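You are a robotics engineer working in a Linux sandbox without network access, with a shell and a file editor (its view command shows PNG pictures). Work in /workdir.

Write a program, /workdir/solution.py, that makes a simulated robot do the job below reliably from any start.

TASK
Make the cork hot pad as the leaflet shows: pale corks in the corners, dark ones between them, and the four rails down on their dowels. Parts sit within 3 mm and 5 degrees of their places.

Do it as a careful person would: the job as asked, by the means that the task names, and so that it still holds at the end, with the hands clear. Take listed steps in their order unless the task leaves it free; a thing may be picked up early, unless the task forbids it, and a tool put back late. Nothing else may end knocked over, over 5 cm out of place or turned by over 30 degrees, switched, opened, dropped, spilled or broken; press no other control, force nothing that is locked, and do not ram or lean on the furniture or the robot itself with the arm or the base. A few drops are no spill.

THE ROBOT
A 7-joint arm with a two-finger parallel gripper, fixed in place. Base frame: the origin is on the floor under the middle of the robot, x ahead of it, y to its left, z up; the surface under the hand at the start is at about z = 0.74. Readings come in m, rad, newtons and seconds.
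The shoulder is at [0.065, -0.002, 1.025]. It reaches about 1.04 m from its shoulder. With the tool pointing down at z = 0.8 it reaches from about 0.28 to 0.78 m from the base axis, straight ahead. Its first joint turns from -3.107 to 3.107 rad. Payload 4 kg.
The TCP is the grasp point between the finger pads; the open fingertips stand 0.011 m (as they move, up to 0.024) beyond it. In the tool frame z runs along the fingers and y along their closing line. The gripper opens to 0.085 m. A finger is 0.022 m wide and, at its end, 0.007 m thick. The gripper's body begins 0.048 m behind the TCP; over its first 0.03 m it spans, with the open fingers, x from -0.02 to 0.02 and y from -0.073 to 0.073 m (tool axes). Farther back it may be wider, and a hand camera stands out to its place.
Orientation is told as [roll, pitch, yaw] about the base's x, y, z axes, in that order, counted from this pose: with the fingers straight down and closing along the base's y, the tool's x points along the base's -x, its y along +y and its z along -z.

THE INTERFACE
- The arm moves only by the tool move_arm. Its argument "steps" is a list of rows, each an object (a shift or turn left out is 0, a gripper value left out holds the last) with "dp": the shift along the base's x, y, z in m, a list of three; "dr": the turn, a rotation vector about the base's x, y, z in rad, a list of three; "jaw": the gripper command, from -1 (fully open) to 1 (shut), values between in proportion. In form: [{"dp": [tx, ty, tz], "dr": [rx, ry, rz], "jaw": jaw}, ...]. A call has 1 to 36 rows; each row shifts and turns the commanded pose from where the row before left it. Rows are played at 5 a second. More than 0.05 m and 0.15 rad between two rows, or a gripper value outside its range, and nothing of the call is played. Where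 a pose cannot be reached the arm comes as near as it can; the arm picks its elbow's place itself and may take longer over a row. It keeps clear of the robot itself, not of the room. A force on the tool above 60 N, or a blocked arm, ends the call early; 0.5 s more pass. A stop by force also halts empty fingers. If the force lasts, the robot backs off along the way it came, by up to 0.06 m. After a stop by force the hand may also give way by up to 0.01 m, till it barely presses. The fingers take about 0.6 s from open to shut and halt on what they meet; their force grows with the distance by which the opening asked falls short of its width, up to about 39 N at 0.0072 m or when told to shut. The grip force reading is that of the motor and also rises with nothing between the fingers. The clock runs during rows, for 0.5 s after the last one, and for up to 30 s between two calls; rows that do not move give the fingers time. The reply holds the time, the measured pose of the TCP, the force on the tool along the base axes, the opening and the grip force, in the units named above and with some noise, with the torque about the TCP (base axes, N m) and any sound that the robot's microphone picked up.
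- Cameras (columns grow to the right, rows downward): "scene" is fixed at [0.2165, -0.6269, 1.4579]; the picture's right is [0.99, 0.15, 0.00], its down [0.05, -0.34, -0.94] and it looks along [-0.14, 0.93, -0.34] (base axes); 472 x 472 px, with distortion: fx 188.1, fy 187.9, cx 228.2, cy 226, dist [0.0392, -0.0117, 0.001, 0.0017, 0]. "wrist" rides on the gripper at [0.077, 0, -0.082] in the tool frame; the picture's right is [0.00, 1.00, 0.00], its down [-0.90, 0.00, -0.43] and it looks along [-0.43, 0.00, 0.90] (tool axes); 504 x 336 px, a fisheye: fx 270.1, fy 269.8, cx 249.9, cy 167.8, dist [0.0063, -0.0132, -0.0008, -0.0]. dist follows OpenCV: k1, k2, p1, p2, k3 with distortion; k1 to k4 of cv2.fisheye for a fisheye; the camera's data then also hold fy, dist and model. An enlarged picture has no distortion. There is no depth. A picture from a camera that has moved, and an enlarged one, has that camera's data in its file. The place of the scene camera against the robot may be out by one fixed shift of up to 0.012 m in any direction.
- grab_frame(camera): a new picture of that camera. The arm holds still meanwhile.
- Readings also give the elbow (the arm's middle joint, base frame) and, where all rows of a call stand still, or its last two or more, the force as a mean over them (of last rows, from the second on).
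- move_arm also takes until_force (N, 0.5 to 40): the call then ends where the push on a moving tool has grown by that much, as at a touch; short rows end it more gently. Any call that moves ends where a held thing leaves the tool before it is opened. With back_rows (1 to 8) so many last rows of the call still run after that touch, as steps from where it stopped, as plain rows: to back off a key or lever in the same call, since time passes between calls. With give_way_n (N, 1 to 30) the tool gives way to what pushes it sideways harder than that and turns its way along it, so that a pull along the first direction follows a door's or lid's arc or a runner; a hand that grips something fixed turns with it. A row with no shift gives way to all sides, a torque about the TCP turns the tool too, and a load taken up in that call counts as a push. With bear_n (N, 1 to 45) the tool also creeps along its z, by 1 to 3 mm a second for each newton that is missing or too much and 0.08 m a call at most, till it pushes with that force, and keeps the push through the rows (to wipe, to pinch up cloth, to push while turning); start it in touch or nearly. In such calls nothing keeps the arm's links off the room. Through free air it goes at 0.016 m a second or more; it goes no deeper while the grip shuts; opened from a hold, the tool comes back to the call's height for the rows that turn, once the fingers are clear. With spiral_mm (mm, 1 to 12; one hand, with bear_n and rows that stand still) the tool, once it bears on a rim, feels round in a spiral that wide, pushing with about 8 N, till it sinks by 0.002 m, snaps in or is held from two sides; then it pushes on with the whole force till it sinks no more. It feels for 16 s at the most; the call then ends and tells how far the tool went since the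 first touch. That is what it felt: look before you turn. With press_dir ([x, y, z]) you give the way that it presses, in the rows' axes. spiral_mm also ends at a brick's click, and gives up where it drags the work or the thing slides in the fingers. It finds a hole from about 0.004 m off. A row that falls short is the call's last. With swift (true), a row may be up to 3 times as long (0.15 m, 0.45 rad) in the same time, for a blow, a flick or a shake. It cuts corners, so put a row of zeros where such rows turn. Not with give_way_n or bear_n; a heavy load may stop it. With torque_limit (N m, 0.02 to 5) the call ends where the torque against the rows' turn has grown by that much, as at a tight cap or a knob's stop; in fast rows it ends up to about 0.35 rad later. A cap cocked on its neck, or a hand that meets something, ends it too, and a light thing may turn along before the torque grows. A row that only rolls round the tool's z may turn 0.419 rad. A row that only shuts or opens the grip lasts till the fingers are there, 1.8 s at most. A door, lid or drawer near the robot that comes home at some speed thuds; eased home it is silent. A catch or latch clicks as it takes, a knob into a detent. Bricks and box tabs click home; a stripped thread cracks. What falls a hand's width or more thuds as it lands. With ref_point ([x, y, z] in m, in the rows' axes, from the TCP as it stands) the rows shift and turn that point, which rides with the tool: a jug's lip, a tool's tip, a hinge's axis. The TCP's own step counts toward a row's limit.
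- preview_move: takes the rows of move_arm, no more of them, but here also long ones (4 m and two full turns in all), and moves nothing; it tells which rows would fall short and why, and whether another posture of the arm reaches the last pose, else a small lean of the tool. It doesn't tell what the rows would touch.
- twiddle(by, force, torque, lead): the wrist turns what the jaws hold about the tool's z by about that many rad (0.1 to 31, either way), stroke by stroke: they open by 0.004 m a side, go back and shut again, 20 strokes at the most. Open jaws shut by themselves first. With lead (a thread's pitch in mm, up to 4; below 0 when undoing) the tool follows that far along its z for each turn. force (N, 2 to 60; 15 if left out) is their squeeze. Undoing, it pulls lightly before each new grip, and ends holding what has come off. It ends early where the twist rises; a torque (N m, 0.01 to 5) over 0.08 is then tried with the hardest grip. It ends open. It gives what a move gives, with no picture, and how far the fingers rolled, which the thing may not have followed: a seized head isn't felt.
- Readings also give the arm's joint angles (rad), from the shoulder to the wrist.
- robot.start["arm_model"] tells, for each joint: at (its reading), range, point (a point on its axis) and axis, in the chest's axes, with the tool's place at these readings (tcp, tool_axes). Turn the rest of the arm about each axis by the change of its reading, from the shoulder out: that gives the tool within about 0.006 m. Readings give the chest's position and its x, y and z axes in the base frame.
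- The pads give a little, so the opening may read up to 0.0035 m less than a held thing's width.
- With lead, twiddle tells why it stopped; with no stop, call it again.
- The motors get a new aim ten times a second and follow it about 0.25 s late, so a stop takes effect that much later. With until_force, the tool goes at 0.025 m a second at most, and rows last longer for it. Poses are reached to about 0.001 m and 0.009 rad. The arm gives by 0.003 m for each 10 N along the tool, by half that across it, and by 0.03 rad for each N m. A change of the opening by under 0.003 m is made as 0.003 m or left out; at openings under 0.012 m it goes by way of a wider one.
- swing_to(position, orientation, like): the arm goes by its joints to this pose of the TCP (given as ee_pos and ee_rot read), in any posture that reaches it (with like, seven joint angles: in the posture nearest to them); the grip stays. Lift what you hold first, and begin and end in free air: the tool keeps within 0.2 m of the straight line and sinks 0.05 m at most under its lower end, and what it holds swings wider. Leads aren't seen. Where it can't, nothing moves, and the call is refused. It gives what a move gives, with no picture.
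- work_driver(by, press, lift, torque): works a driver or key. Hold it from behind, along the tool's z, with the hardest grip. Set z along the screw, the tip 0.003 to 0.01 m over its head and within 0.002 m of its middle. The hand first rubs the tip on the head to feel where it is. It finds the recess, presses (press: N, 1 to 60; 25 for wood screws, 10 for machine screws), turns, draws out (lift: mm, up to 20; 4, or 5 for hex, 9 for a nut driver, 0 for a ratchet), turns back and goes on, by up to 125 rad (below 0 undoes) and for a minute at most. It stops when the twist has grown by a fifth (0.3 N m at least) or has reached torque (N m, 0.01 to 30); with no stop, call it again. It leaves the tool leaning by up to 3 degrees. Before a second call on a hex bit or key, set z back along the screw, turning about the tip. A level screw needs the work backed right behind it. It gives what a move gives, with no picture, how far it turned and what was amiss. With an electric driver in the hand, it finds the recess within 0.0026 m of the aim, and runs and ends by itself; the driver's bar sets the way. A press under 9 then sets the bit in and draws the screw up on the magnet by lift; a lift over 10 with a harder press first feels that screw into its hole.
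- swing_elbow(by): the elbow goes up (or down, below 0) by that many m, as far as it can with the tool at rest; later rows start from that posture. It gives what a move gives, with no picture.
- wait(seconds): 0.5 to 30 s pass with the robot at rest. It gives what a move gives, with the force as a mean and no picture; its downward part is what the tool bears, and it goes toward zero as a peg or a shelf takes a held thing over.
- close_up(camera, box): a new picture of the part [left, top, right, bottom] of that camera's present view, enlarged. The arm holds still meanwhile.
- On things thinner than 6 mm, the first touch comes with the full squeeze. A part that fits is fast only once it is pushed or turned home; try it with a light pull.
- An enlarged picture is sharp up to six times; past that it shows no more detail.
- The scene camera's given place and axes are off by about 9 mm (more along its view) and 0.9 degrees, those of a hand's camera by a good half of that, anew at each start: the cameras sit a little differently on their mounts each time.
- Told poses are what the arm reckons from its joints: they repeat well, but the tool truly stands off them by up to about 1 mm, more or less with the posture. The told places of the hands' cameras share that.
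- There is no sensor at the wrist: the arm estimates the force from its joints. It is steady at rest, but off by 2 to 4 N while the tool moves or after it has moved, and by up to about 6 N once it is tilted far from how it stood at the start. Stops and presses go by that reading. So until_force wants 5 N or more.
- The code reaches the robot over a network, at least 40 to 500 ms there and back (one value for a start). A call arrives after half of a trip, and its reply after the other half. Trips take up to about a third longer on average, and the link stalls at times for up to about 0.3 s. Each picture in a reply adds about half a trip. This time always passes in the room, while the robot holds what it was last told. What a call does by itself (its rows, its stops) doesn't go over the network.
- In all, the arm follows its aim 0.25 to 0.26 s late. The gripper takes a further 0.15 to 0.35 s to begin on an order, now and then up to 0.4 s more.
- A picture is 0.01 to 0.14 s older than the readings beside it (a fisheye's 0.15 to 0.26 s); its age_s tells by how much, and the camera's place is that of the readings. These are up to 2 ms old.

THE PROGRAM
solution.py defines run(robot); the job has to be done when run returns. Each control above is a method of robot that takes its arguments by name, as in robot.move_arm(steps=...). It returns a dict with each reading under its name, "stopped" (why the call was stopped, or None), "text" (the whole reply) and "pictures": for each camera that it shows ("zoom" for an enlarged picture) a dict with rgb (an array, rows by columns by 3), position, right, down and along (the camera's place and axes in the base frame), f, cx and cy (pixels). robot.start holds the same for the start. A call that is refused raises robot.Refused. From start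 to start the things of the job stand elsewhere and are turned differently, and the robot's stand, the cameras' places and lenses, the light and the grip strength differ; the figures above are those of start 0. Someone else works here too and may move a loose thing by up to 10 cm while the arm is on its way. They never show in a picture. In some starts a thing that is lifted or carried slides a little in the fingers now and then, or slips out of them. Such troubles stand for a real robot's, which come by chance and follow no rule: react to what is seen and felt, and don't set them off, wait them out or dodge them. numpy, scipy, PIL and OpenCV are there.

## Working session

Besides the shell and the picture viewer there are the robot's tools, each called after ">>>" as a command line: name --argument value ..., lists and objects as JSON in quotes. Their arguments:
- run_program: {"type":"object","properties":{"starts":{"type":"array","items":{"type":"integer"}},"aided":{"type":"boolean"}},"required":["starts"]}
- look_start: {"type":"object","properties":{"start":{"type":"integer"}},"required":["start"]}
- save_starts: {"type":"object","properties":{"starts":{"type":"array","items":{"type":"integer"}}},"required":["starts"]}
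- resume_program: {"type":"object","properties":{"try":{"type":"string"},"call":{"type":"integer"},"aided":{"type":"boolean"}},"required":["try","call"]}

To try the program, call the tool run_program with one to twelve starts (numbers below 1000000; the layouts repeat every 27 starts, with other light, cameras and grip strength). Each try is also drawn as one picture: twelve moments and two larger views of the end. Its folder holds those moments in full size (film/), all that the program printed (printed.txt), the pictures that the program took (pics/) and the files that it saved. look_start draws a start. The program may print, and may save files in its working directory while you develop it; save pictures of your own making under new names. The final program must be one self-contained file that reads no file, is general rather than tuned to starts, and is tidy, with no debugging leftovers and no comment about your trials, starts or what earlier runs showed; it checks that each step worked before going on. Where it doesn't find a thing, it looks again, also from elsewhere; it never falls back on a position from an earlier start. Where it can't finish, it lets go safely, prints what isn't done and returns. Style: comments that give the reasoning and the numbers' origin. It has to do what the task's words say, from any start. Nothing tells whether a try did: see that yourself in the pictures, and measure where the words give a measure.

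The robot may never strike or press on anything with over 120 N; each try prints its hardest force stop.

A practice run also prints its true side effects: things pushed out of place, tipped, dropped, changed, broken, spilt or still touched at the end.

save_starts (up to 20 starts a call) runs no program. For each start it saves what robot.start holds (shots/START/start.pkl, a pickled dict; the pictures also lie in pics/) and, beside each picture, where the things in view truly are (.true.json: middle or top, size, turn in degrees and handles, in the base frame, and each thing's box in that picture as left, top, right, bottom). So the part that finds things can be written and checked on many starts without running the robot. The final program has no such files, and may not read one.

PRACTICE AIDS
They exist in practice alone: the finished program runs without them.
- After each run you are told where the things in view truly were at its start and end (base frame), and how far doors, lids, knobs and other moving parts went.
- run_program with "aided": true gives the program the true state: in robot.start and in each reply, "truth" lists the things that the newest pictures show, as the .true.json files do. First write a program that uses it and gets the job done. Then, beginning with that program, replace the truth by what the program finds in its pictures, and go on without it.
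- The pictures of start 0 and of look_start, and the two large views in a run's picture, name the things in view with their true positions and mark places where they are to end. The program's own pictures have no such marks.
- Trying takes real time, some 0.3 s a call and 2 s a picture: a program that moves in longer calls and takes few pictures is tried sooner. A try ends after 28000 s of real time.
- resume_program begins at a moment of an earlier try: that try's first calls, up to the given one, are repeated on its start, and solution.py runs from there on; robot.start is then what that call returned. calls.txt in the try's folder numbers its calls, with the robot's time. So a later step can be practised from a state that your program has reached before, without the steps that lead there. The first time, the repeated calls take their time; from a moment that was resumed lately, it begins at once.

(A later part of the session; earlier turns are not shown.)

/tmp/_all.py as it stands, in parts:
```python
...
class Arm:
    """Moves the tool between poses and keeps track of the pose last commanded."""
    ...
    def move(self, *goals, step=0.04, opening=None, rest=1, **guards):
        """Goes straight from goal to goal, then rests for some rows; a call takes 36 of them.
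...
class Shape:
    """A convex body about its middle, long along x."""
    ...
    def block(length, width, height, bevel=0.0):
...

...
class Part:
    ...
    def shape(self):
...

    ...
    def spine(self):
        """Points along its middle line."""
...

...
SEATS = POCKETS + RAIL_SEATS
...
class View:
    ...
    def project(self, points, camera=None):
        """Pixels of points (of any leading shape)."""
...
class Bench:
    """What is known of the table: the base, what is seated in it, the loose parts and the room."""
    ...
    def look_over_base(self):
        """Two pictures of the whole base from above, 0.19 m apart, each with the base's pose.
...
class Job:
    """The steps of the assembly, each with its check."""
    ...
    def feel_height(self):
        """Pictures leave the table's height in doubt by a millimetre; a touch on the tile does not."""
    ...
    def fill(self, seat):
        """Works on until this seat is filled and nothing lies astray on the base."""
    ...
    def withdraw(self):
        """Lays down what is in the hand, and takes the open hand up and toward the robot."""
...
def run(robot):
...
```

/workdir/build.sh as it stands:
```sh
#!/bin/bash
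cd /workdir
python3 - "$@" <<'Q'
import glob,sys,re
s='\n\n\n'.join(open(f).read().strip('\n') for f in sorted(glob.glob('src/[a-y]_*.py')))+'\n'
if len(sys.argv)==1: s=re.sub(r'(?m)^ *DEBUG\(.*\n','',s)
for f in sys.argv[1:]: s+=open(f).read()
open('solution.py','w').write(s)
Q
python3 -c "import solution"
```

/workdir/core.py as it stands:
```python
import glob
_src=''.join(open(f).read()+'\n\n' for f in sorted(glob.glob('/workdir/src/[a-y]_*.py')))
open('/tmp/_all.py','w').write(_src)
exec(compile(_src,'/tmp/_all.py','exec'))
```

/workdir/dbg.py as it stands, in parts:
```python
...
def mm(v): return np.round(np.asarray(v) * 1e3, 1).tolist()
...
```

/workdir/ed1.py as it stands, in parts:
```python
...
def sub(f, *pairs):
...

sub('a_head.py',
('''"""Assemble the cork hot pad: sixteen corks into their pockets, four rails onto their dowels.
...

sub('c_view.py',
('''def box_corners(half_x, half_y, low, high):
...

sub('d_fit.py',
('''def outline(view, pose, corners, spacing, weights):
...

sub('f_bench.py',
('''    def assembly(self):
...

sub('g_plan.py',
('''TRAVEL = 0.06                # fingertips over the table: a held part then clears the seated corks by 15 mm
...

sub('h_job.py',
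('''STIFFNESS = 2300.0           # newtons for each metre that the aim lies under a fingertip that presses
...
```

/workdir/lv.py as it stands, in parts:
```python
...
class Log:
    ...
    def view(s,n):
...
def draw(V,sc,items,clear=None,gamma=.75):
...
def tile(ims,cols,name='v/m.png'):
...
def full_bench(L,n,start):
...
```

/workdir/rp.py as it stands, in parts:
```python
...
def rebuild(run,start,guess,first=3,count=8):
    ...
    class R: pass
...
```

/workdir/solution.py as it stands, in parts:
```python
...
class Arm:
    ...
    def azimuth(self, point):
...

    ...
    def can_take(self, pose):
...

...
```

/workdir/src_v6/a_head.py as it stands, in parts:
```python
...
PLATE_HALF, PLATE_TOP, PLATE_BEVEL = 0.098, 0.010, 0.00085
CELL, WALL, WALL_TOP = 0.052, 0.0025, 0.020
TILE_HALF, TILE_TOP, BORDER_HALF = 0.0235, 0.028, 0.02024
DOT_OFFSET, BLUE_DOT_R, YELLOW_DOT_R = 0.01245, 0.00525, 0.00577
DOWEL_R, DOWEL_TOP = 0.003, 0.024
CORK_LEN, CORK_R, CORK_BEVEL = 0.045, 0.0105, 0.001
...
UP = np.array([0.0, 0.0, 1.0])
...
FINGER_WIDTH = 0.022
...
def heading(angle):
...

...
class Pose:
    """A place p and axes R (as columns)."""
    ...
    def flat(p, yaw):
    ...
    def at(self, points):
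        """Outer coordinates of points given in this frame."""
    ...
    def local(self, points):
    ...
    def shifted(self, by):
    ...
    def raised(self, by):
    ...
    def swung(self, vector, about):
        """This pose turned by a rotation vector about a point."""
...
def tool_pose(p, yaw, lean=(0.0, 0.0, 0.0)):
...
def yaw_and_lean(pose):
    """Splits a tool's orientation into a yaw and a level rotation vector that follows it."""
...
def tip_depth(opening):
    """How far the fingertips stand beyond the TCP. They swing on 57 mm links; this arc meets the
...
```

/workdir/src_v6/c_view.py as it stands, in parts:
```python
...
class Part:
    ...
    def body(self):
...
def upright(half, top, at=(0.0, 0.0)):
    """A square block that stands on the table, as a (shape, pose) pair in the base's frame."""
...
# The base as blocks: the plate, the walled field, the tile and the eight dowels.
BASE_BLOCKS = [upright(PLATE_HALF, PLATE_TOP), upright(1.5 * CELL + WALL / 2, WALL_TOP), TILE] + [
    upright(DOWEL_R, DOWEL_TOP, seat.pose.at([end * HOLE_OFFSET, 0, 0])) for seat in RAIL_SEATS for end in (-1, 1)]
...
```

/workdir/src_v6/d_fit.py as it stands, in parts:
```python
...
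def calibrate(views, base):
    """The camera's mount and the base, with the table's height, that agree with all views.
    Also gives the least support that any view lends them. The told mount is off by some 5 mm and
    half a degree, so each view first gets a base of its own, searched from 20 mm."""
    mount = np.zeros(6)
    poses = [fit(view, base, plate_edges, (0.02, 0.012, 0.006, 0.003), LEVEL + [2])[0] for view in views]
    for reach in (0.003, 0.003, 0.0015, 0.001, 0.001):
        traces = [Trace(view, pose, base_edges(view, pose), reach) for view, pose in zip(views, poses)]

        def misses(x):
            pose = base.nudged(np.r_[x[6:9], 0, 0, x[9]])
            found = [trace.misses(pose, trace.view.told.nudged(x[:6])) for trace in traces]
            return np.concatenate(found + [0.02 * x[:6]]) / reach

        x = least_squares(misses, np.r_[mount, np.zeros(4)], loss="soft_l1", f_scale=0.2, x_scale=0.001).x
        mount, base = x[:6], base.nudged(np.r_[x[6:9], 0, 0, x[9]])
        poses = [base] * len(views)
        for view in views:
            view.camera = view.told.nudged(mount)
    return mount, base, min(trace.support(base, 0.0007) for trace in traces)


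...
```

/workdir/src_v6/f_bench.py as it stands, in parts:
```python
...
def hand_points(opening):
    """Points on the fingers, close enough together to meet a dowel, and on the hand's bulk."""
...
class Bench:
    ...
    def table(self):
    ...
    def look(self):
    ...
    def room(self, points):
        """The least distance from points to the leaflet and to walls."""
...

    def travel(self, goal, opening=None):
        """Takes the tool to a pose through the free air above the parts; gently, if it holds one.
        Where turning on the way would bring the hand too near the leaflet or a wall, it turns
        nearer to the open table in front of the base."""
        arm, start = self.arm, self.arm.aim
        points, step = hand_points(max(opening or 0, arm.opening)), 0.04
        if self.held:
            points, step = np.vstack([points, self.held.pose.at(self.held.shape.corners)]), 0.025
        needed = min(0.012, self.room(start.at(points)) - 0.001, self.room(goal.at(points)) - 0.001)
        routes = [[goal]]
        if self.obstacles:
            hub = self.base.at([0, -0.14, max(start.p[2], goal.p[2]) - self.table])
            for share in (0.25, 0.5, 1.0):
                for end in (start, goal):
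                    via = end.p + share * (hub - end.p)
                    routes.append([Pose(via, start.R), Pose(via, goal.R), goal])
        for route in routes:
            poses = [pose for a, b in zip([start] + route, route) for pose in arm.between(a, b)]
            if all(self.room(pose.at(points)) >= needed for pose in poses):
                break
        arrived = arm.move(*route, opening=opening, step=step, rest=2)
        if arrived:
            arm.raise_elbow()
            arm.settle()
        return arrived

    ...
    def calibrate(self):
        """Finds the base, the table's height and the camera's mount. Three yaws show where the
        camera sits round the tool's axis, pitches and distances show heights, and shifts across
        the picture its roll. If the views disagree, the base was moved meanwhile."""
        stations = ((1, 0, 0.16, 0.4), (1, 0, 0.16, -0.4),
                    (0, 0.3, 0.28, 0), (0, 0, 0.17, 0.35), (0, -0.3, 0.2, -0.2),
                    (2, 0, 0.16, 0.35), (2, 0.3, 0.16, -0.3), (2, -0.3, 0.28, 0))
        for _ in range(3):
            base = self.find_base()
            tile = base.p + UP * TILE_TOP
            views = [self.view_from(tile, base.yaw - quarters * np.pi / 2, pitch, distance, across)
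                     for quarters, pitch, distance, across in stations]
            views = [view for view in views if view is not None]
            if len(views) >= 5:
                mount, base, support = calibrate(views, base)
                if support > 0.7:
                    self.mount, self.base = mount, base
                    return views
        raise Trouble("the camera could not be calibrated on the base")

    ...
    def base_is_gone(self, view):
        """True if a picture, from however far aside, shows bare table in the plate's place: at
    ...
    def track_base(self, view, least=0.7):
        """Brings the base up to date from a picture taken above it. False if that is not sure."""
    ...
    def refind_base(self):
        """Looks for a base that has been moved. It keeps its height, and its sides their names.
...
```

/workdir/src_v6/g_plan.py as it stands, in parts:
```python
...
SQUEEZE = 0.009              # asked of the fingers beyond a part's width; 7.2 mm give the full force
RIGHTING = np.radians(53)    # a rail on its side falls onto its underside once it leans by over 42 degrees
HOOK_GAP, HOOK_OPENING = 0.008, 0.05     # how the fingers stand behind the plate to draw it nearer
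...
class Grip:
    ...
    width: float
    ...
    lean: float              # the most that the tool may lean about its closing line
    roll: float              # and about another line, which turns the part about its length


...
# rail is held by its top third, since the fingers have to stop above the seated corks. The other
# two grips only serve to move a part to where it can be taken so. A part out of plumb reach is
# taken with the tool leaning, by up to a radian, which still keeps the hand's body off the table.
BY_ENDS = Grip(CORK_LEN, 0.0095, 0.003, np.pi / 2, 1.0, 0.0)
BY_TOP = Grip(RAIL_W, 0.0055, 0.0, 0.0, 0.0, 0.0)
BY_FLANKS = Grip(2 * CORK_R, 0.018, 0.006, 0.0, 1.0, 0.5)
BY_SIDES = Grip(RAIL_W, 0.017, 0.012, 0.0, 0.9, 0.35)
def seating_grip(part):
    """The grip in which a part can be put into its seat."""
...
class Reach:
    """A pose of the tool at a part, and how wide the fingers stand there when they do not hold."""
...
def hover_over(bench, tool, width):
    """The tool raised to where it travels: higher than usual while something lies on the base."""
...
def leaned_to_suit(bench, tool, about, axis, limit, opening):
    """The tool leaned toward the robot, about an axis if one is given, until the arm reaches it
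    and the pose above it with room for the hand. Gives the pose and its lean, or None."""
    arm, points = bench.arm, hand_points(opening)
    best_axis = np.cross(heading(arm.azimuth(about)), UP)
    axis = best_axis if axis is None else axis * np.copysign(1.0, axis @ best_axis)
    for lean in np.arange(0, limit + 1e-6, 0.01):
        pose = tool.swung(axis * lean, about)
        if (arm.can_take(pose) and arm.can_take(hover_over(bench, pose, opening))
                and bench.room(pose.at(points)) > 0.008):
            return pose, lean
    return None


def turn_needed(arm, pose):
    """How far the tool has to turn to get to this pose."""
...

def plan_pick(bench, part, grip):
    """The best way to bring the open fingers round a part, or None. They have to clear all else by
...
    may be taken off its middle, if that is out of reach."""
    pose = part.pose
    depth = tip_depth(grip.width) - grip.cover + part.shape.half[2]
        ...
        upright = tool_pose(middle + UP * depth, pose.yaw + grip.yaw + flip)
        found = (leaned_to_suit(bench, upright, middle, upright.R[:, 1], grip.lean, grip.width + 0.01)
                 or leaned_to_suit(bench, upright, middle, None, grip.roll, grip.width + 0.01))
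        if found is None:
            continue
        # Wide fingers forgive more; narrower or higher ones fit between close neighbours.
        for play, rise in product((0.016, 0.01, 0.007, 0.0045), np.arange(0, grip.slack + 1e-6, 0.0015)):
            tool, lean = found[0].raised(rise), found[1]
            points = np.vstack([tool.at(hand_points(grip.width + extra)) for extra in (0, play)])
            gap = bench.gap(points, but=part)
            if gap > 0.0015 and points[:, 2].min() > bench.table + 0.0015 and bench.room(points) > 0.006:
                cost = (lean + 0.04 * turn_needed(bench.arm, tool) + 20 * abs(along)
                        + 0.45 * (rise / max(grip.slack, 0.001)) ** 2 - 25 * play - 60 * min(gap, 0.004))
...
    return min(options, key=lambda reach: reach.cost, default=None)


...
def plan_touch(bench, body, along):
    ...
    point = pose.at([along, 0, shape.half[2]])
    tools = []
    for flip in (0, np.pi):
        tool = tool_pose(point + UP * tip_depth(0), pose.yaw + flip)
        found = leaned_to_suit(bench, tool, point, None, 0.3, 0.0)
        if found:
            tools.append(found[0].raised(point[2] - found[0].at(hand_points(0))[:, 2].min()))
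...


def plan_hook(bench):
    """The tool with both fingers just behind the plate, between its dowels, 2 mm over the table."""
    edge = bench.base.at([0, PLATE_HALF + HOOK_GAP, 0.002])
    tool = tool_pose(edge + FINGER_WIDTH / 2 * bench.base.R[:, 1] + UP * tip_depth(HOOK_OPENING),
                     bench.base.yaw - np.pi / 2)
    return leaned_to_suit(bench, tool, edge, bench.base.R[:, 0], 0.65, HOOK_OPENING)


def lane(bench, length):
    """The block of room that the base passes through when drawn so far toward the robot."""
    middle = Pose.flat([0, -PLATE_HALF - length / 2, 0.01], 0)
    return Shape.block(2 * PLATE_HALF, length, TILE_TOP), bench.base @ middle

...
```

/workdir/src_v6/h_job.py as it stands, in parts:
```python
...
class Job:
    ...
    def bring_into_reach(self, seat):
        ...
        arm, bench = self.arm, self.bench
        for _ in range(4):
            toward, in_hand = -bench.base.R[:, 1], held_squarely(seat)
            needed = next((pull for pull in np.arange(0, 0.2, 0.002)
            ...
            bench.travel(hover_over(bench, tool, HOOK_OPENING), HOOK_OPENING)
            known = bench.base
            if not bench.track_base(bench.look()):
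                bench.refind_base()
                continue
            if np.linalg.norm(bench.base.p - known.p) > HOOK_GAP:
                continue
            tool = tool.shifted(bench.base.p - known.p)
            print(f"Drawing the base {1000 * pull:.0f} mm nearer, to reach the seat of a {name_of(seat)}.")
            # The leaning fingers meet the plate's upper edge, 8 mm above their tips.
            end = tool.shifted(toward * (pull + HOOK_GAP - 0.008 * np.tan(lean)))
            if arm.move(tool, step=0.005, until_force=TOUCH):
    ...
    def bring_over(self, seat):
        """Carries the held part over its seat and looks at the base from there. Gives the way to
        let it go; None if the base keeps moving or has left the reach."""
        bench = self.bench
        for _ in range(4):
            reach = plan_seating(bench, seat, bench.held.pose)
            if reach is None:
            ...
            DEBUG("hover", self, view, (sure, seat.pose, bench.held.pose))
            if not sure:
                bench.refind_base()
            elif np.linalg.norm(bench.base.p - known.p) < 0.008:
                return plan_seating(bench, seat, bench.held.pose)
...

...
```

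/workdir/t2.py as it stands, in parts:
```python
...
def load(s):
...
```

View /workdir/v/m.png

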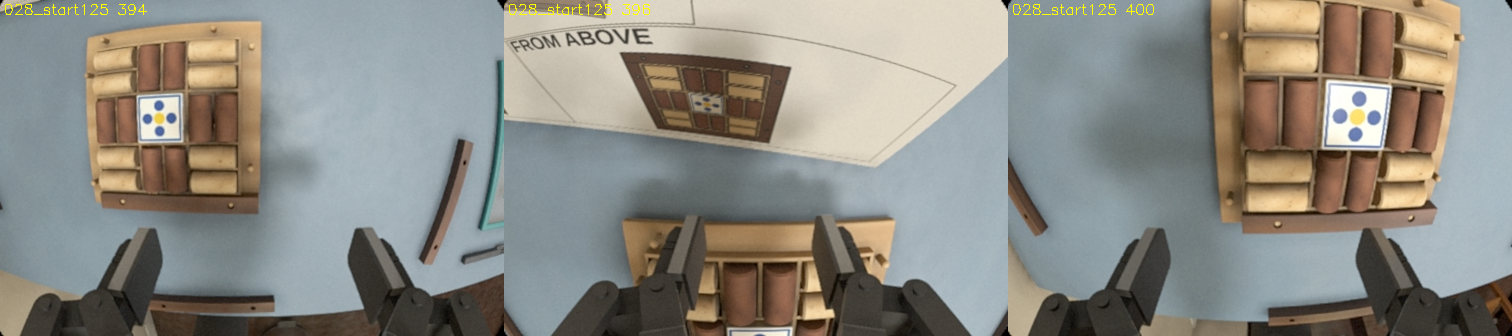

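```bash
cd /workdir && cat > ed3.py <<'Q'
exec(open('ed1.py').read().split("sub('a_head.py'")[0])
sub('a_head.py',
('''CELL, WALL, WALL_TOP = 0.052, 0.0025, 0.020
''','''CELL, WALL, WALL_TOP = 0.052, 0.0025, 0.020
FIELD_HALF = 1.5 * CELL + WALL / 2
'''))
sub('c_view.py',('upright(1.5 * CELL + WALL / 2, WALL_TOP)','upright(FIELD_HALF, WALL_TOP)'))
sub('d_fit.py',
('''    Also gives the least support that any view lends them. The told mount is off by some 5 mm and
''','''    Also gives the support that each view lends them. The told mount is off by some 5 mm and
'''),
('''    return mount, base, min(trace.support(base, 0.0007) for trace in traces)''',
'''    return mount, base, [trace.support(base, 0.0007) for trace in traces]'''))
sub('f_bench.py',
('''the picture its roll. If the views disagree, the base was moved meanwhile."""''',
'''the picture its roll. A single view that disagrees is left out; if more do, the base was
        moved meanwhile. Views that agree fit over 0.7 of their edges, others below 0.4."""'''),
('''            if len(views) >= 5:
                mount, base, support = calibrate(views, base)
                if support > 0.7:
                    self.mount, self.base = mount, base
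                    return views
''','''            if len(views) < 5:
                continue
            _, base, supports = calibrate(views, base)
            agreeing = [view for view, support in zip(views, supports) if support > 0.55]
            if len(agreeing) >= max(5, len(views) - 1) and np.median(supports) > 0.8:
                self.mount, self.base, _ = calibrate(agreeing, base)
                return agreeing
'''))
sub('g_plan.py',
('''    roll: float              # and about another line, which turns the part about its length
''','''    roll: float              # and about the part's length, which the part may follow as it is gripped
'''),
('''# two grips only serve to move a part to where it can be taken so. A part out of plumb reach is
# taken with the tool leaning, by up to a radian, which still keeps the hand's body off the table.
''','''# two grips only serve to move a part to where it can be taken so. A part out of plumb reach or
# close to a wall is taken with the tool leaning; a radian still keeps the hand's body off the table.
'''),
('''    """The tool leaned toward the robot, about an axis if one is given, until the arm reaches it
    and the pose above it with room for the hand. Gives the pose and its lean, or None."""
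    arm, points = bench.arm, hand_points(opening)
    best_axis = np.cross(heading(arm.azimuth(about)), UP)
    axis = best_axis if axis is None else axis * np.copysign(1.0, axis @ best_axis)
    for lean in np.arange(0, limit + 1e-6, 0.01):
        pose = tool.swung(axis * lean, about)
        if (arm.can_take(pose) and arm.can_take(hover_over(bench, pose, opening))
                and bench.room(pose.at(points)) > 0.008):
            return pose, lean
    return None
''','''    """The tool leaned about an axis, either way, until the arm reaches it and the pose above it
    with room for the hand. Gives the pose and its lean, or None. The leaflet and the walls are
    known to 2 mm near the table, and to a degree in their slope."""
    arm, points = bench.arm, hand_points(opening)
    for lean, way in product(np.arange(0, limit + 1e-6, 0.01), (1, -1)):
        pose = tool.swung(axis * way * lean, about)
        if arm.can_take(pose) and arm.can_take(hover_over(bench, pose, opening)) and bench.has_room(pose.at(points)):
            return pose, lean
    return None
'''.replace(''' The leaflet and the walls are
    known to 2 mm near the table, and to a degree in their slope.''','').replace('''        if arm.can_take(pose) and arm.can_take(hover_over(bench, pose, opening)) and bench.has_room(pose.at(points)):
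''','''        in_reach = arm.can_take(pose) and arm.can_take(hover_over(bench, pose, opening))
        if in_reach and bench.has_room(pose.at(points)):
''')),
('''        found = (leaned_to_suit(bench, upright, middle, upright.R[:, 1], grip.lean, grip.width + 0.01)
                 or leaned_to_suit(bench, upright, middle, None, grip.roll, grip.width + 0.01))
        if found is None:
            continue
        # Wide fingers forgive more; narrower or higher ones fit between close neighbours.
        for play, rise in product((0.016, 0.01, 0.007, 0.0045), np.arange(0, grip.slack + 1e-6, 0.0015)):
            tool, lean = found[0].raised(rise), found[1]
            points = np.vstack([tool.at(hand_points(grip.width + extra)) for extra in (0, play)])
            gap = bench.gap(points, but=part)
            if gap > 0.0015 and points[:, 2].min() > bench.table + 0.0015 and bench.room(points) > 0.006:
                cost = (lean + 0.04 * turn_needed(bench.arm, tool) + 20 * abs(along)
                        + 0.45 * (rise / max(grip.slack, 0.001)) ** 2 - 25 * play - 60 * min(gap, 0.004))
                options.append(Reach(tool, grip.width + play, grip, cost))
    return min(options, key=lambda reach: reach.cost, default=None)
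''','''        # A roll may turn the part in the fingers, so it is the last resort.
        for roll in sorted(set(np.linspace(-grip.roll, grip.roll, 11)), key=abs):
            rolled = upright.swung(roll * heading(pose.yaw), middle)
            found = leaned_to_suit(bench, rolled, middle, rolled.R[:, 1], grip.lean, grip.width + PLAYS[-1])
            ways = found and ways_round(bench, part, grip, found[0], found[1] + 2 * abs(roll) + 20 * abs(along))
            if ways:
                options += ways
                break
    return min(options, key=lambda reach: reach.cost, default=None)
'''),
('''def plan_pick(bench, part, grip):
    """The best way to bring the open fingers round a part, or None. They have to clear all else by
    1.5 mm, about what a sighting and the arm are off together. A rail that is only to be moved
    may be taken off its middle, if that is out of reach."""
''','''def ways_round(bench, part, grip, lowest, cost):
    """The openings and heights at which the fingers go round a part and clear all else by 1.5 mm,
    about what a sighting and the arm are off together. Wide and low fingers forgive more; narrow
    or high ones fit between close neighbours."""
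    ways, cost = [], cost + 0.04 * turn_needed(bench.arm, lowest)
    for play, rise in product(PLAYS, np.arange(0, grip.slack + 1e-6, 0.0015)):
        tool = lowest.raised(rise)
        points = np.vstack([tool.at(hand_points(grip.width + extra)) for extra in (0, play)])
        gap = min(bench.gap(points, but=part), 0.004)
        if gap > 0.0015 and points[:, 2].min() > bench.table + 0.0015 and bench.has_room(points):
            height_cost = 0.45 * (rise / max(grip.slack, 0.001)) ** 2
            ways.append(Reach(tool, grip.width + play, grip, cost + height_cost - 25 * play - 60 * gap))
    return ways


def plan_pick(bench, part, grip):
    """The best way to bring the open fingers round a part, or None. A rail that is only to be
    moved may be taken off its middle."""
'''),
('''RIGHTING =''','''PLAYS = (0.016, 0.01, 0.007, 0.0045)     # by how much the open fingers may stand wider than a part
RIGHTING ='''),
('''    tools = []
    for flip in (0, np.pi):
        tool = tool_pose(point + UP * tip_depth(0), pose.yaw + flip)
        found = leaned_to_suit(bench, tool, point, None, 0.3, 0.0)
''','''    tools, crosswise = [], np.cross(heading(bench.arm.azimuth(point)), UP)
    for flip in (0, np.pi):
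        tool = tool_pose(point + UP * tip_depth(0), pose.yaw + flip)
        found = leaned_to_suit(bench, tool, point, crosswise, 0.3, 0.0)
'''),
('''    """The tool with both fingers just behind the plate, between its dowels, 2 mm over the table."""
    edge = bench.base.at([0, PLATE_HALF + HOOK_GAP, 0.002])
    tool = tool_pose(edge + FINGER_WIDTH / 2 * bench.base.R[:, 1] + UP * tip_depth(HOOK_OPENING),
                     bench.base.yaw - np.pi / 2)
    return leaned_to_suit(bench, tool, edge, bench.base.R[:, 0], 0.65, HOOK_OPENING)
''','''    """The tool with both fingers just behind the plate, between its dowels, 2 mm over the table.
    If the leaflet leaves no room there, they stand likewise on the plate, behind the pockets' wall."""
    for back, floor in ((PLATE_HALF, 0.0), (FIELD_HALF, PLATE_TOP)):
        edge = bench.base.at([0, back + HOOK_GAP, floor + 0.002])
        tool = tool_pose(edge + FINGER_WIDTH / 2 * bench.base.R[:, 1] + UP * tip_depth(HOOK_OPENING),
                         bench.base.yaw - np.pi / 2)
        found = leaned_to_suit(bench, tool, edge, bench.base.R[:, 0], 0.55, HOOK_OPENING)
        if found and bench.gap(found[0].at(hand_points(HOOK_OPENING))) > 0:
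            return found
    return None
'''))
sub('f_bench.py',
('''    def travel(self, goal, opening=None):''','''    def has_room(self, points):
        """The leaflet and the walls are seen where they meet the table, so the margin kept from
        them grows with the height: from 4 mm down there to 8 mm at the hand's body."""
        low = points[:, 2] < self.table + 0.05
        return self.room(points) > 0.004 and self.room(points[~low]) > 0.008

    def travel(self, goal, opening=None):'''))
sub('h_job.py',
('''        for _ in range(4):
            toward, in_hand''','''        for _ in range(7):
            toward, in_hand'''),
('''            known = bench.base
            if not bench.track_base(bench.look()):
                bench.refind_base()
                continue
            if np.linalg.norm(bench.base.p - known.p) > HOOK_GAP:
                continue
            tool = tool.shifted(bench.base.p - known.p)
''','''            # From here too little of the base is in sight to measure it, but a move would show.
            if bench.base_is_gone(bench.look()):
                bench.refind_base()
                continue
'''),
('''            # The leaning fingers meet the plate's upper edge, 8 mm above their tips.
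''','''            # The leaning fingers meet an upper edge, 8 mm above their tips.
'''),
('''        let it go; None if the base keeps moving or has left the reach."""
        bench = self.bench
        for _ in range(4):
''','''        let it go; None if the base keeps moving or has left the reach. If this view is too poor
        to tell, one from elsewhere has to show that the base has stayed."""
        bench, has_stayed = self.bench, False
        for _ in range(5):
'''),
('''            if not sure:
                bench.refind_base()
            elif''','''            if not sure and not has_stayed:
                bench.refind_base()
                has_stayed = np.linalg.norm(bench.base.p - known.p) < 0.003
            elif'''))
Q
python3 ed3.py; ./build.sh; awk 'length>116{print FNR": "length}' solution.py; python3 unused.py; sed -i 's/b.mount,b.base,sup=calibrate(views,guess); print(.support.,sup,/b.mount,b.base,sup=calibrate(views,guess); print("support",min(sup),/' rp.py; cat t33.py | cut -c1-220
```

```text
'k")\n    finally:\n        job.withdraw()\n'
from lv import *
import core,sys
from multiprocessing import Pool
def one(run):
    cv2.setNumThreads(1); L=Log(run); n=[e for e in L.L if e['tag']=='surveyed'][0]['n']; b=full_bench(L,n,int(run.split('start')[1])); r=np.random.default_rng(1); parts=list(b.loose); tot=0; bad=[]
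    for p in parts:
        for k in range(5):
            q=Part(p.kind,Pose.flat(p.pose.p+heading(r.uniform(0,6.28))*r.uniform(.05,.1),p.pose.yaw)); b.loose=[x for x in parts if x is not p]; sp=q.spine()
            if b.gap(sp)<.025 or b.room(sp)<.025 or any(x.local(sp)[:,0].min()<.03 for x in b.borders): continue
            b.loose=[q]; tot+=1
            if not any(plan_pick(b,q,g) for g in ((BY_TOP,BY_SIDES) if q.kind=='rail' else (BY_ENDS,BY_FLANKS))):
                bad.append((q.kind[0],round(np.linalg.norm((q.pose.p-b.arm.shoulder)[:2]),2),round(np.degrees(wrap(q.pose.yaw-b.arm.azimuth(q.pose.p),np.pi))),round(b.room(sp)*1e3)))
    return run,tot,[tuple(x if isinstance(x,str) else float(x) for x in t) for t in bad]
if __name__=='__main__':
    for r in Pool(2).map(one,[d[5:] for d in sorted(glob.glob('runs/025*')+glob.glob('runs/024_start[12]*'))]): print(*r)
```

```bash
cd /workdir && cat > ed4.py <<'Q'
exec(open('ed1.py').read().split("sub('a_head.py'")[0])
sub('g_plan.py',
('''        # A roll may turn the part in the fingers, so it is the last resort.
        for roll in sorted(set(np.linspace(-grip.roll, grip.roll, 11)), key=abs):
            rolled = upright.swung(roll * heading(pose.yaw), middle)
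            found = leaned_to_suit(bench, rolled, middle, rolled.R[:, 1], grip.lean, grip.width + PLAYS[-1])
            ways = found and ways_round(bench, part, grip, found[0], found[1] + 2 * abs(roll) + 20 * abs(along))
            if ways:
                options += ways
                break
''','''        leaned = []
        for roll in np.unique(np.linspace(-grip.roll, grip.roll, 11)):
            rolled = upright.swung(roll * heading(pose.yaw), middle)
            found = leaned_to_suit(bench, rolled, middle, rolled.R[:, 1], grip.lean, grip.width + PLAYS[-1])
            if found:
                # A roll may turn the part in the fingers, so it costs more than a lean.
                leaned.append((found[0], found[1] + 3 * abs(roll) + 20 * abs(along)))
        for tool, cost in sorted(leaned, key=lambda entry: entry[1]):
            ways = ways_round(bench, part, grip, tool, cost)
            if ways:
                options += ways
                break
'''))
Q
python3 ed4.py; cat > t39.py <<'Q'
from lv import *
import core,sys
from multiprocessing import Pool
def one(run):
    cv2.setNumThreads(1); L=Log(run); n=[e for e in L.L if e['tag']=='surveyed'][0]['n']; b=full_bench(L,n,int(run.split('start')[1])); r=np.random.default_rng(1); parts=list(b.loose); tot=0; bad=[]; tm=0; near=1
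    # as they lie
    none=[p.kind[0] for p in parts if not plan_pick(b,p,seating_grip(p))]
    near=min(b.room(p.spine()) for p in parts if p.kind=='rail'),min(b.room(p.spine()) for p in parts if p.kind!='rail')
    for p in parts:
        for k in range(5):
            q=Part(p.kind,Pose.flat(p.pose.p+heading(r.uniform(0,6.28))*r.uniform(.02,.1),p.pose.yaw+r.normal()*.3)); b.loose=[x for x in parts if x is not p]; sp=q.spine()
            if b.gap(sp)<.013 or b.room(q.pose.at(q.shape.corners))<.001 or any(x.local(sp)[:,0].min()<.01 for x in b.borders): continue
            b.loose=[q]; tot+=1; t=time.time()
            if not any(plan_pick(b,q,g) for g in ((BY_TOP,BY_SIDES) if q.kind=='rail' else (BY_ENDS,BY_FLANKS))):
                bad.append((q.kind[0],round(np.linalg.norm((q.pose.p-b.arm.shoulder)[:2]),2),round(b.room(sp)*1e3),round(b.gap(sp,but=q)*1e3)))
            tm=max(tm,time.time()-t)
    return run,''.join(none),mm(near),tot,round(tm,1),[tuple(x if isinstance(x,str) else float(x) for x in t) for t in bad]
if __name__=='__main__':
    for r in Pool(4).map(one,[d[5:] for d in sorted(glob.glob('runs/025*')+glob.glob('runs/028*')+glob.glob('runs/030*133'))]): print(*r)
Q
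nproc; time python3 t39.py; cat > t40.py <<'Q'
from lv import *
p,R,mount,obs,bor=pickle.load(open('b133.pkl','rb'))
class Rb: start=pickle.load(open('shots/25/start.pkl','rb'))
b=Bench(None,Arm(Rb)); b.base=Pose(p,R); b.obstacles=[(Shape.block(*2*h),Pose(p,R)) for h,p,R in obs]; b.borders=[Pose(*x) for x in bor]; w=b.borders[0]
for d in (0,.005,.01,.015,.02):
    r=Part('rail',Pose.flat(np.array([.299,.709,b.table+.008])-d*w.R[:,0],np.radians(51))); x=plan_pick(b,r,BY_SIDES)
    print(mm(w.local(r.pose.p)[0]),x and (mm(r.pose.local(x.tool.at([0,0,tip_depth(.018)]))),(r.pose.R.T@yaw_and_lean(x.tool)[1]).round(2),mm(x.opening)))
for d in (.012,.016,.02,.025,.03,.04):
  print(d,[[bool(plan_pick(b,Part('pale',Pose.flat(w.at([d+abs(np.cos(a))*.012,0,0])+UP*CORK_R,w.yaw+a)),g)) for g in (BY_ENDS,BY_FLANKS)] for a in (0,.5,1.,1.57)])
Q
python3 t40.py
```

```text
2
025_start108 rp [44.1, 71.7] 45 2.8 []
025_start109 rr [60.1, 49.4] 56 2.1 []
025_start110 r [61.2, 55.9] 55 2.8 []
025_start113 r [77.7, 87.2] 60 1.1 []
025_start115  [68.5, 44.1] 58 0.4 []
025_start117  [45.1, 52.4] 44 3.1 []
025_start118 r [39.9, 53.6] 65 3.1 []
025_start119  [60.9, 69.9] 56 0.8 []
025_start120  [77.8, 36.1] 43 4.2 [('r', 0.72, 15.0, 1000.0)]
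028_start111  [86.6, 51.3] 47 1.8 []
028_start112  [32.8, 63.0] 46 0.1 []
028_start114 r [46.5, 49.9] 52 3.1 []
028_start121 r [88.5, 52.5] 52 1.8 []
028_start122  [48.3, 43.5] 50 0.8 []
028_start123 r [98.7, 75.6] 59 2.0 [('d', 0.82, 33.0, 96.0)]
028_start125 r [53.1, 53.0] 55 1.6 []
028_start126  [83.9, 42.1] 56 1.1 []
030_start133 rr [61.2, 41.0] 51 1.1 []
39.3 ([0.3, 2.5, -1.1], array([ 0.28, -0.03,  0.  ]), 22.5)
34.3 ([0.6, 3.1, 0.6], array([ 0.35, -0.07,  0.  ]), 22.5)
29.3 ([-33.5, 3.0, 2.2], array([ 0.35, -0.17,  0.  ]), 22.5)
24.3 None
19.3 None
0.012 [[False, True], [False, False], [False, False], [True, False]]
0.016 [[False, True], [False, True], [False, False], [True, False]]
0.02 [[False, True], [False, True], [True, False], [True, False]]
0.025 [[False, True], [False, True], [True, False], [True, False]]
0.03 [[False, True], [False, True], [True, False], [True, False]]
0.04 [[False, True], [True, True], [True, True], [True, True]]
real	0m38.425s
user	1m13.798s
sys	0m0.871s
```

```bash
cd /workdir && cat res.py | cut -c1-240; cat x9.py | cut -c1-200; tail -3 runs/029_start133/calls.txt; tail -5 runs/029_start135/calls.txt; cat > t41.py <<'Q'
from rp import *
b,vs=rebuild('029_start135',135,Pose.flat([.487,.484,.74],np.radians(-46)))
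pickle.dump((b.base.p,b.base.R,b.mount,[(s.half,q.p,q.R) for s,q in b.obstacles],[(q.p,q.R) for q in b.borders]),open('b135.pkl','wb'))
Q
python3 t41.py
```

```text
# ---- resume helper (dev)
def restored(robot, run, n, start):
    import glob
    L = pickle.load(open(glob.glob(f'/workdir/runs/{run}*')[0] + '/log.pkl', 'rb'))
    s0 = pickle.load(open(f'/workdir/shots/{start % 27}/start.pkl', 'rb'))
    robot.start = {**s0, **robot.start}
    job = Job(robot); B = job.bench
    e = [e for e in L if 'mount' in e and e['n'] <= n][-1]
    B.mount = e['mount']; B.camera_places = [e['camera_at']] * 9 if 'camera_at' in e else []; B.base = Pose(*e['base'])
    B.seated = [s for s in SEATS if any(np.allclose(s.pose.p, p) for k, p, R in e['seated'])]; B.loose = [Part(k, Pose(p, R)) for k, p, R in e['loose']]
    B.obstacles = [(Shape.block(*2 * h), Pose(p, R)) for h, p, R in e.get('obstacles', [])]; B.borders = [Pose(*b) for b in e.get('borders', [])]
    yaw, lean = yaw_and_lean(job.arm.aim); job.arm.aim = tool_pose(job.arm.aim.p, yaw, lean * (np.linalg.norm(lean) > 0.01))
    return job, L
def _run(robot):
    job, L = restored(robot, '025_start109', 184, 109); B = job.bench
    B.seated = SEATS[:7]; B.tidy_views = B.look_over_base()
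    job.fill(next(s for s in SEATS if s not in B.seated))
    plain = leaned_to_suit
    def steep(bench, tool, about, axis, limit, opening):
        if limit < 0.85: return plain(bench, tool, about, axis, limit, opening)
        axis = axis * np.copysign(1.0, axis @ np.cross(heading(bench.arm.azimuth(about)), UP))
        found = plain(bench, tool.swung(axis * (limit - 0.05), about), about, axis, 0.05, opening)
        return found and (found[0], limit)
    globals()['leaned_to_suit'] = steep
    far = lambda p: -np.linalg.norm(p.pose.p[:2])
    for kind, grip in (('dark', BY_ENDS), ('dark', BY_FLANKS), ('rail', BY_SIDES)):
        for p in sorted([p for p in B.loose if p.kind == kind and not p.failures and plan_pick(B, p, grip)], key=far)[:2]:
            try:
                if job.take(p, grip): job.set_down()
                else: say('not taken')
            except Dropped: job.rise()
    job.withdraw()
572 1105.0 s grab_frame
573 1108.0 s move_arm
574 1109.5 s move_arm
421 769.6 s grab_frame
422 772.5 s move_arm
423 772.8 s grab_frame
424 774.6 s move_arm
425 776.1 s move_arm
support 0.7639751552795031 [487.6, 484.1, 740.6] -45.795219050647646
```

```bash
cd /workdir && cat > x10.py <<'Q'

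def from_pkl(robot, name, layout):
    p, R, mount, obs, bor = pickle.load(open(f'/workdir/{name}.pkl', 'rb'))
    robot.start = {**pickle.load(open(f'/workdir/shots/{layout}/start.pkl', 'rb')), **robot.start}
    job = Job(robot); B = job.bench
    B.mount = mount; B.camera_places = [np.array([.0769, 0, -.0816])] * 9; B.base = Pose(p, R)
    B.obstacles = [(Shape.block(*2 * h), Pose(p, R)) for h, p, R in obs]; B.borders = [Pose(*b) for b in bor]
    return job
def _run(robot):
    if robot.start['time_s'] > 1000:
        job = from_pkl(robot, 'b133', 25); B = job.bench; B.seated = SEATS[:19]
    else:
        job = from_pkl(robot, 'b135', 0); B = job.bench; B.seated = SEATS[:17]
        s, q = B.obstacles[-1]; B.obstacles[-1] = s, q.shifted(-0.032 * B.base.R[:, 1])
    job.arm.move(rest=2); job.feel_height(); B.tidy_views = B.look_over_base()
    try:
        for seat in SEATS:
            if seat not in B.seated: job.fill(seat)
        print('done')
    finally: job.withdraw()
Q
./build.sh dbg.py x10.py && echo ok
```

```text
ok
```

>>> resume_program --try "029_start133" --call 573

```text
start 133: the program ran to its end; ended at 1431 s after 159 calls; force stops 0; side effects: none; picture: runs/031_start133/film.png
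truly, at the start (base frame, m): hot pad base middle [0.561, 0.392, 0.754], turned -46.0 degrees; frame rail middle [0.448, 0.285, 0.748], turned -46.0 degrees; frame rail middle [0.317, 0.335, 0.748], turned -45.0 degrees; frame rail middle [0.322, 0.69, 0.748], turned 51.0 degrees; frame rail middle [0.788, 0.144, 0.748], turned 48.0 degrees; pale wine cork middle [0.736, 0.204, 0.751], turned -77.0 degrees; pale wine cork middle [0.381, 0.485, 0.751], turned -70.0 degrees; pale wine cork middle [0.387, 0.629, 0.751], turned -37.0 degrees; pale wine cork middle [0.518, 0.141, 0.751], turned -27.0 degrees; pale wine cork middle [0.326, 0.532, 0.751], turned -37.0 degrees; pale wine cork middle [0.335, 0.439, 0.751], turned -7.0 degrees; pale wine cork middle [0.522, 0.551, 0.751], turned -55.0 degrees; pale wine cork middle [0.619, 0.224, 0.751], turned -40.0 degrees; dark wine cork middle [0.782, 0.26, 0.751], turned -71.0 degrees; dark wine cork middle [0.478, 0.511, 0.751], turned -33.0 degrees; dark wine cork middle [0.219, 0.455, 0.751], turned 56.0 degrees
truly, at the end (base frame, m): hot pad base middle [0.553, 0.386, 0.754], turned -46.0 degrees; frame rail middle [0.61, 0.454, 0.758], turned -46.0 degrees; frame rail middle [0.496, 0.318, 0.758], turned -46.0 degrees; frame rail middle [0.621, 0.328, 0.758], turned 44.0 degrees; frame rail middle [0.485, 0.443, 0.758], turned 44.0 degrees; pale wine cork middle [0.618, 0.376, 0.761], turned -46.0 degrees; pale wine cork middle [0.564, 0.469, 0.761], turned -46.0 degrees; pale wine cork middle [0.543, 0.304, 0.761], turned -45.0 degrees; pale wine cork middle [0.562, 0.322, 0.761], turned -45.0 degrees; pale wine cork middle [0.47, 0.379, 0.761], turned -46.0 degrees; pale wine cork middle [0.489, 0.396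, 0.761], turned -46.0 degrees; pale wine cork middle [0.545, 0.45, 0.761], turned -46.0 degrees; pale wine cork middle [0.635, 0.394, 0.761], turned -46.0 degrees; dark wine cork middle [0.6, 0.34, 0.761], turned -136.0 degrees; dark wine cork middle [0.527, 0.414, 0.761], turned 44.0 degrees; dark wine cork middle [0.581, 0.359, 0.761], turned 44.0 degrees
done
```

>>> resume_program --try "029_start135" --call 424

```text
start 135: the program ran to its end; ended at 1007 s after 133 calls; force stops 0; side effects: none; picture: runs/032_start135/film.png
truly, at the start (base frame, m): hot pad base middle [0.487, 0.484, 0.754], turned -46.0 degrees; frame rail middle [0.386, 0.347, 0.748], turned -42.0 degrees; frame rail middle [0.348, 0.308, 0.748], turned 146.0 degrees; frame rail middle [0.174, 0.683, 0.748], turned 68.0 degrees; frame rail middle [0.638, 0.128, 0.748], turned -137.0 degrees; pale wine cork middle [0.648, 0.285, 0.751], turned -95.0 degrees; pale wine cork middle [0.3, 0.545, 0.751], turned -101.0 degrees; pale wine cork middle [0.369, 0.728, 0.751], turned 72.0 degrees; pale wine cork middle [0.442, 0.213, 0.751], turned -20.0 degrees; pale wine cork middle [0.27, 0.601, 0.751], turned -29.0 degrees; pale wine cork middle [0.219, 0.444, 0.751], turned -65.0 degrees; pale wine cork middle [0.382, 0.655, 0.751], turned -44.0 degrees; pale wine cork middle [0.53, 0.297, 0.751], turned -52.0 degrees; dark wine cork middle [0.674, 0.356, 0.751], turned -45.0 degrees; dark wine cork middle [0.363, 0.572, 0.751], turned 138.0 degrees; dark wine cork middle [0.228, 0.566, 0.751], turned -10.0 degrees
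truly, at the end (base frame, m): hot pad base middle [0.471, 0.469, 0.754], turned -46.0 degrees; frame rail middle [0.414, 0.401, 0.758], turned -46.0 degrees; frame rail middle [0.528, 0.537, 0.758], turned 134.0 degrees; frame rail middle [0.539, 0.412, 0.758], turned 44.0 degrees; frame rail middle [0.403, 0.525, 0.758], turned -136.0 degrees; pale wine cork middle [0.535, 0.459, 0.761], turned -45.0 degrees; pale wine cork middle [0.463, 0.532, 0.761], turned -46.0 degrees; pale wine cork middle [0.462, 0.387, 0.761], turned 134.0 degrees; pale wine cork middle [0.48, 0.405, 0.761], turned -45.0 degrees; pale wine cork middle [0.407, 0.479, 0.761], turned -46.0 degrees; pale wine cork middle [0.388, 0.461, 0.761], turned -47.0 degrees; pale wine cork middle [0.482, 0.55, 0.761], turned -46.0 degrees; pale wine cork middle [0.553, 0.477, 0.761], turned -45.0 degrees; dark wine cork middle [0.518, 0.496, 0.761], turned 44.0 degrees; dark wine cork middle [0.444, 0.497, 0.761], turned -137.0 degrees; dark wine cork middle [0.5, 0.442, 0.761], turned 44.0 degrees
Drawing the base 25 mm nearer, to reach the seat of a rail.
Drawing the base 7 mm nearer, to reach the seat of a rail.
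done
```

```bash
cd /workdir && grep -vE " track | side |changed by as much| hover " runs/031_start133/log.txt | cut -c1-135; echo; grep -E "drawn|stop" runs/032_start135/log.txt | head -8 | cut -c1-110;  grep -E " down " runs/032_start135/log.txt | cut -c1-120
```

```text
8 t1124.8 touched -0.7 8.0 F [-2.7 -2.2  1.4]
28 t1171.8 gripped rail [-408.5, 43.9, 8.0] w 18.0 lean 0.28 play 4.5 open 16.1 F [-1.92 -1.74  1.44] err [0.7, 0.9, 2.2]
31 t1179.0 laid [1.0, 1.1, 2.1] (False, array([-1.6, -0.5,  4.8]))
33 t1183.2 shifted rail [-408.5, 43.9, 8.0] w 18.0 lean 0.28 play 4.5 open 22.7 F [-2.1  0.  -0.4] err [-6.2, -88.1, 53.2]
38 t1192.7 gripped rail [-357.7, -21.8, 8.0] w 18.0 lean 0.0 play 16.0 open 16.1 F [-3.98  0.1   1.73] err [0.8, 0.2, 0.7]
39 t1192.7 mark 11.9 [-1.1, -0.0, 0.9]
42 t1203.0 laid [0.1, 1.3, 1.0] (True, array([-1.7, -0.8,  0.1]))
44 t1207.1 shifted rail [-357.7, -21.8, 8.0] w 18.0 lean 0.0 play 16.0 open 19.9 F [-1.4  1.4  0.5] err [6.9, -59.4, 41.2]
48 t1214.1 change rail 0.0
59 t1235.3 gripped rail [-331.3, -15.6, 8.0] w 18.0 lean 0.0 play 16.0 open 16.1 F [-2.77 -0.82  1.64] err [0.3, 0.6, 1.5]
60 t1235.3 mark -16.9 [0.0, 0.0, 1.3]
63 t1244.0 laid [0.1, -0.0, 1.4] (True, array([-2.8,  1.1,  2.3]))
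65 t1248.2 shifted rail [-331.3, -15.6, 8.0] w 18.0 lean 0.0 play 16.0 open 19.9 F [-2.2  0.2  1. ] err [-9.1, -30.6, 40.6]
69 t1255.2 change rail 0.0
78 t1273.7 gripped rail [-335.9, 1.6, 8.0] w 18.0 lean 0.0 play 16.0 open 16.1 F [-1.41 -2.17  1.11] err [-0.5, -0.1, 0.2]
79 t1273.7 mark -16.5 [0.5, 0.0, 0.1]
82 t1282.5 laid [-0.4, 0.6, 1.2] (True, array([-1.9,  1.6, -0.3]))
84 t1286.7 shifted rail [-335.9, 1.6, 8.0] w 18.0 lean 0.0 play 16.0 open 19.9 F [-2.3  0.7  0.1] err [-10.7, -58.4, 41.5]
89 t1295.7 change rail 0.0
98 t1314.2 gripped rail [-320.2, -2.6, 8.0] w 18.0 lean 0.0 play 16.0 open 16.1 F [-2.68 -1.69  0.85] err [-0.0, -0.0, 1.5]
99 t1314.2 mark -14.4 [0.1, 0.0, 1.5]
102 t1322.9 laid [-0.0, -0.4, 1.1] (True, array([-1.6,  2.6, -0.3]))
104 t1327.0 shifted rail [-320.2, -2.6, 8.0] w 18.0 lean 0.0 play 16.0 open 19.9 F [-1.4  1.1  2.9] err [-11.1, -45.5, 40.7]
109 t1336.2 change rail 0.0
118 t1354.8 gripped rail [-314.0, 3.2, 8.0] w 18.0 lean 0.0 play 16.0 open 16.1 F [-2.1  -0.35 -0.54] err [-0.3, -0.1, 0.8]
119 t1354.8 mark -13.4 [0.5, -0.0, 1.0]
122 t1363.5 laid [-0.3, -0.1, 0.7] (True, array([0.4, 0.1, 0.7]))
124 t1367.7 shifted rail [-314.0, 3.2, 8.0] w 18.0 lean 0.0 play 16.0 open 19.9 F [-1.5  0.2  2. ] err [-12.4, -44.3, 40.4]
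128 t1374.7 change rail 0.04 [-280.0, -9.9, 8.0] 22 0
137 t1393.9 gripped rail [-300.7, -10.1, 8.0] w 18.0 lean 0.0 play 16.0 open 17.8 F [-3.   -1.45  2.33] err [0.1, 0.2, 0.7]
138 t1393.9 mark 0.1 [0.5, 0.0, 0.7]
143 t1403.1 slid 0.1
146 t1409.1 down [88.5, 9.0, 18.0] tip 32.5 lean 0.0 err [-0.1, -0.4, 0.3] F [-1.25 -2.84  1.04] open 17.8
152 t1420.0 touched 0.1 8.0 F [-1.  -1.1  0.9]

8 t788.3 stop move_arm stopped in row 9: the force on the tool changed by as much as was asked; the commanded 
20 t807.1 drawn (0.024, 0.32) [-0.4, 86.3, 78.9] 50.4
31 t823.5 drawn (0.007, 0.36) [-0.4, 106.8, 80.3] 50.4
91 t931.3 stop move_arm stopped in row 9: the force on the tool changed by as much as was asked; the commanded
126 t997.0 stop move_arm stopped in row 9: the force on the tool changed by as much as was asked; the commande
59 t874.0 down [-9.0, 88.5, 18.0] tip 33.5 lean 0.0 err [0.4, 0.1, 1.7] F [1.27 0.35 4.12] open 18.1
60 t878.0 down [-9.0, 88.5, 18.0] tip 32.3 lean 0.0 err [0.1, -0.3, 0.5] F [1.74 0.32 0.24] open 18.1
85 t921.5 down [-88.5, -9.0, 18.0] tip 33.5 lean 0.0 err [-0.6, -0.1, 0.8] F [ 3.09 -0.3   0.75] open 18.1
120 t986.1 down [88.5, 9.0, 18.0] tip 31.1 lean 0.0 err [-0.5, -0.1, -0.1] F [ 3.44 -0.29  0.42] open 18.1
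```

```bash
cd /workdir && cat > t42.py <<'Q'
from lv import *
L=Log('031_start133'); ims=[]
for e in L.L:
    if e['tag']=='gripped':
        n=max(k for k in L.pics if k<e['n']); V=L.view(n); k,p,R=[x for x in e['loose'] if x[0]=='rail'][0]
        c=V.project(p).astype(int); im=draw(V,1,[],gamma=.55); im=cv2.copyMakeBorder(im,150,150,150,150,0); im=im[c[1]:c[1]+260,c[0]+90:c[0]+210]
        ims.append(cv2.putText(cv2.resize(im,None,fx=2,fy=2,interpolation=cv2.INTER_CUBIC),str(n),(3,14),0,.5,(0,255,255)))
        print(n,mm(p[:2]),round(np.degrees(Pose(p,R).yaw),1), 'az',round(np.degrees(np.arctan2(p[1],p[0]-.065)),1),'r',round(np.hypot(p[1],p[0]-.065),3))
    if e['tag']=='shifted': k,p,R=[x for x in e['loose'] if x[0]=='rail'][0]; print('   planned',mm(p[:2]),round(np.degrees(Pose(p,R).yaw),1))
tile(ims,7)
Q
python3 t42.py; grep -h "laid.*True" runs/02[1-4]*/log.txt | wc -l; grep -h -A12 "laid.*True" runs/02[3-4]*/log.txt | grep -E "laid|gripped rail" | cut -c1-100 | head
```

```text
25 [298.9, 709.2] 51.3 az 71.7 r 0.747
   planned [288.9, 624.2] 51.3
35 [287.4, 627.0] 51.6 az 70.5 r 0.665
   planned [307.4, 602.0] -22.3
56 [311.2, 613.8] 158.1 az 68.1 r 0.661
   planned [316.2, 618.8] 157.5
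75 [320.1, 628.7] 157.6 az 67.9 r 0.678
   planned [325.1, 603.7] 156.3
95 [328.0, 614.7] 156.6 az 66.8 r 0.669
   planned [333.0, 604.7] 155.7
115 [336.3, 613.7] 155.9 az 66.2 r 0.671
   planned [341.3, 603.7] 155.0
134 [336.2, 595.6] 155.0 az 65.5 r 0.654
2
48 t1614.4 laid [0.7, -0.2, 0.7] (True, array([-0.7, -3.5,  1.4]))
63 t1639.3 gripped rail [-14.0, -155.2, 8.0] w 18.0 lean 0.0 play 16.0 open 18.1 F [ 1.78 -2.58  3.4
671 t1071.7 laid [-0.5, -0.4, 1.8] (True, array([1.1, 1.7, 2.8]))
686 t1098.4 gripped rail [-181.0, -55.4, 8.0] w 18.0 lean 0.0 play 16.0 open 18.0 F [ 0.56  1.94 -0.
```

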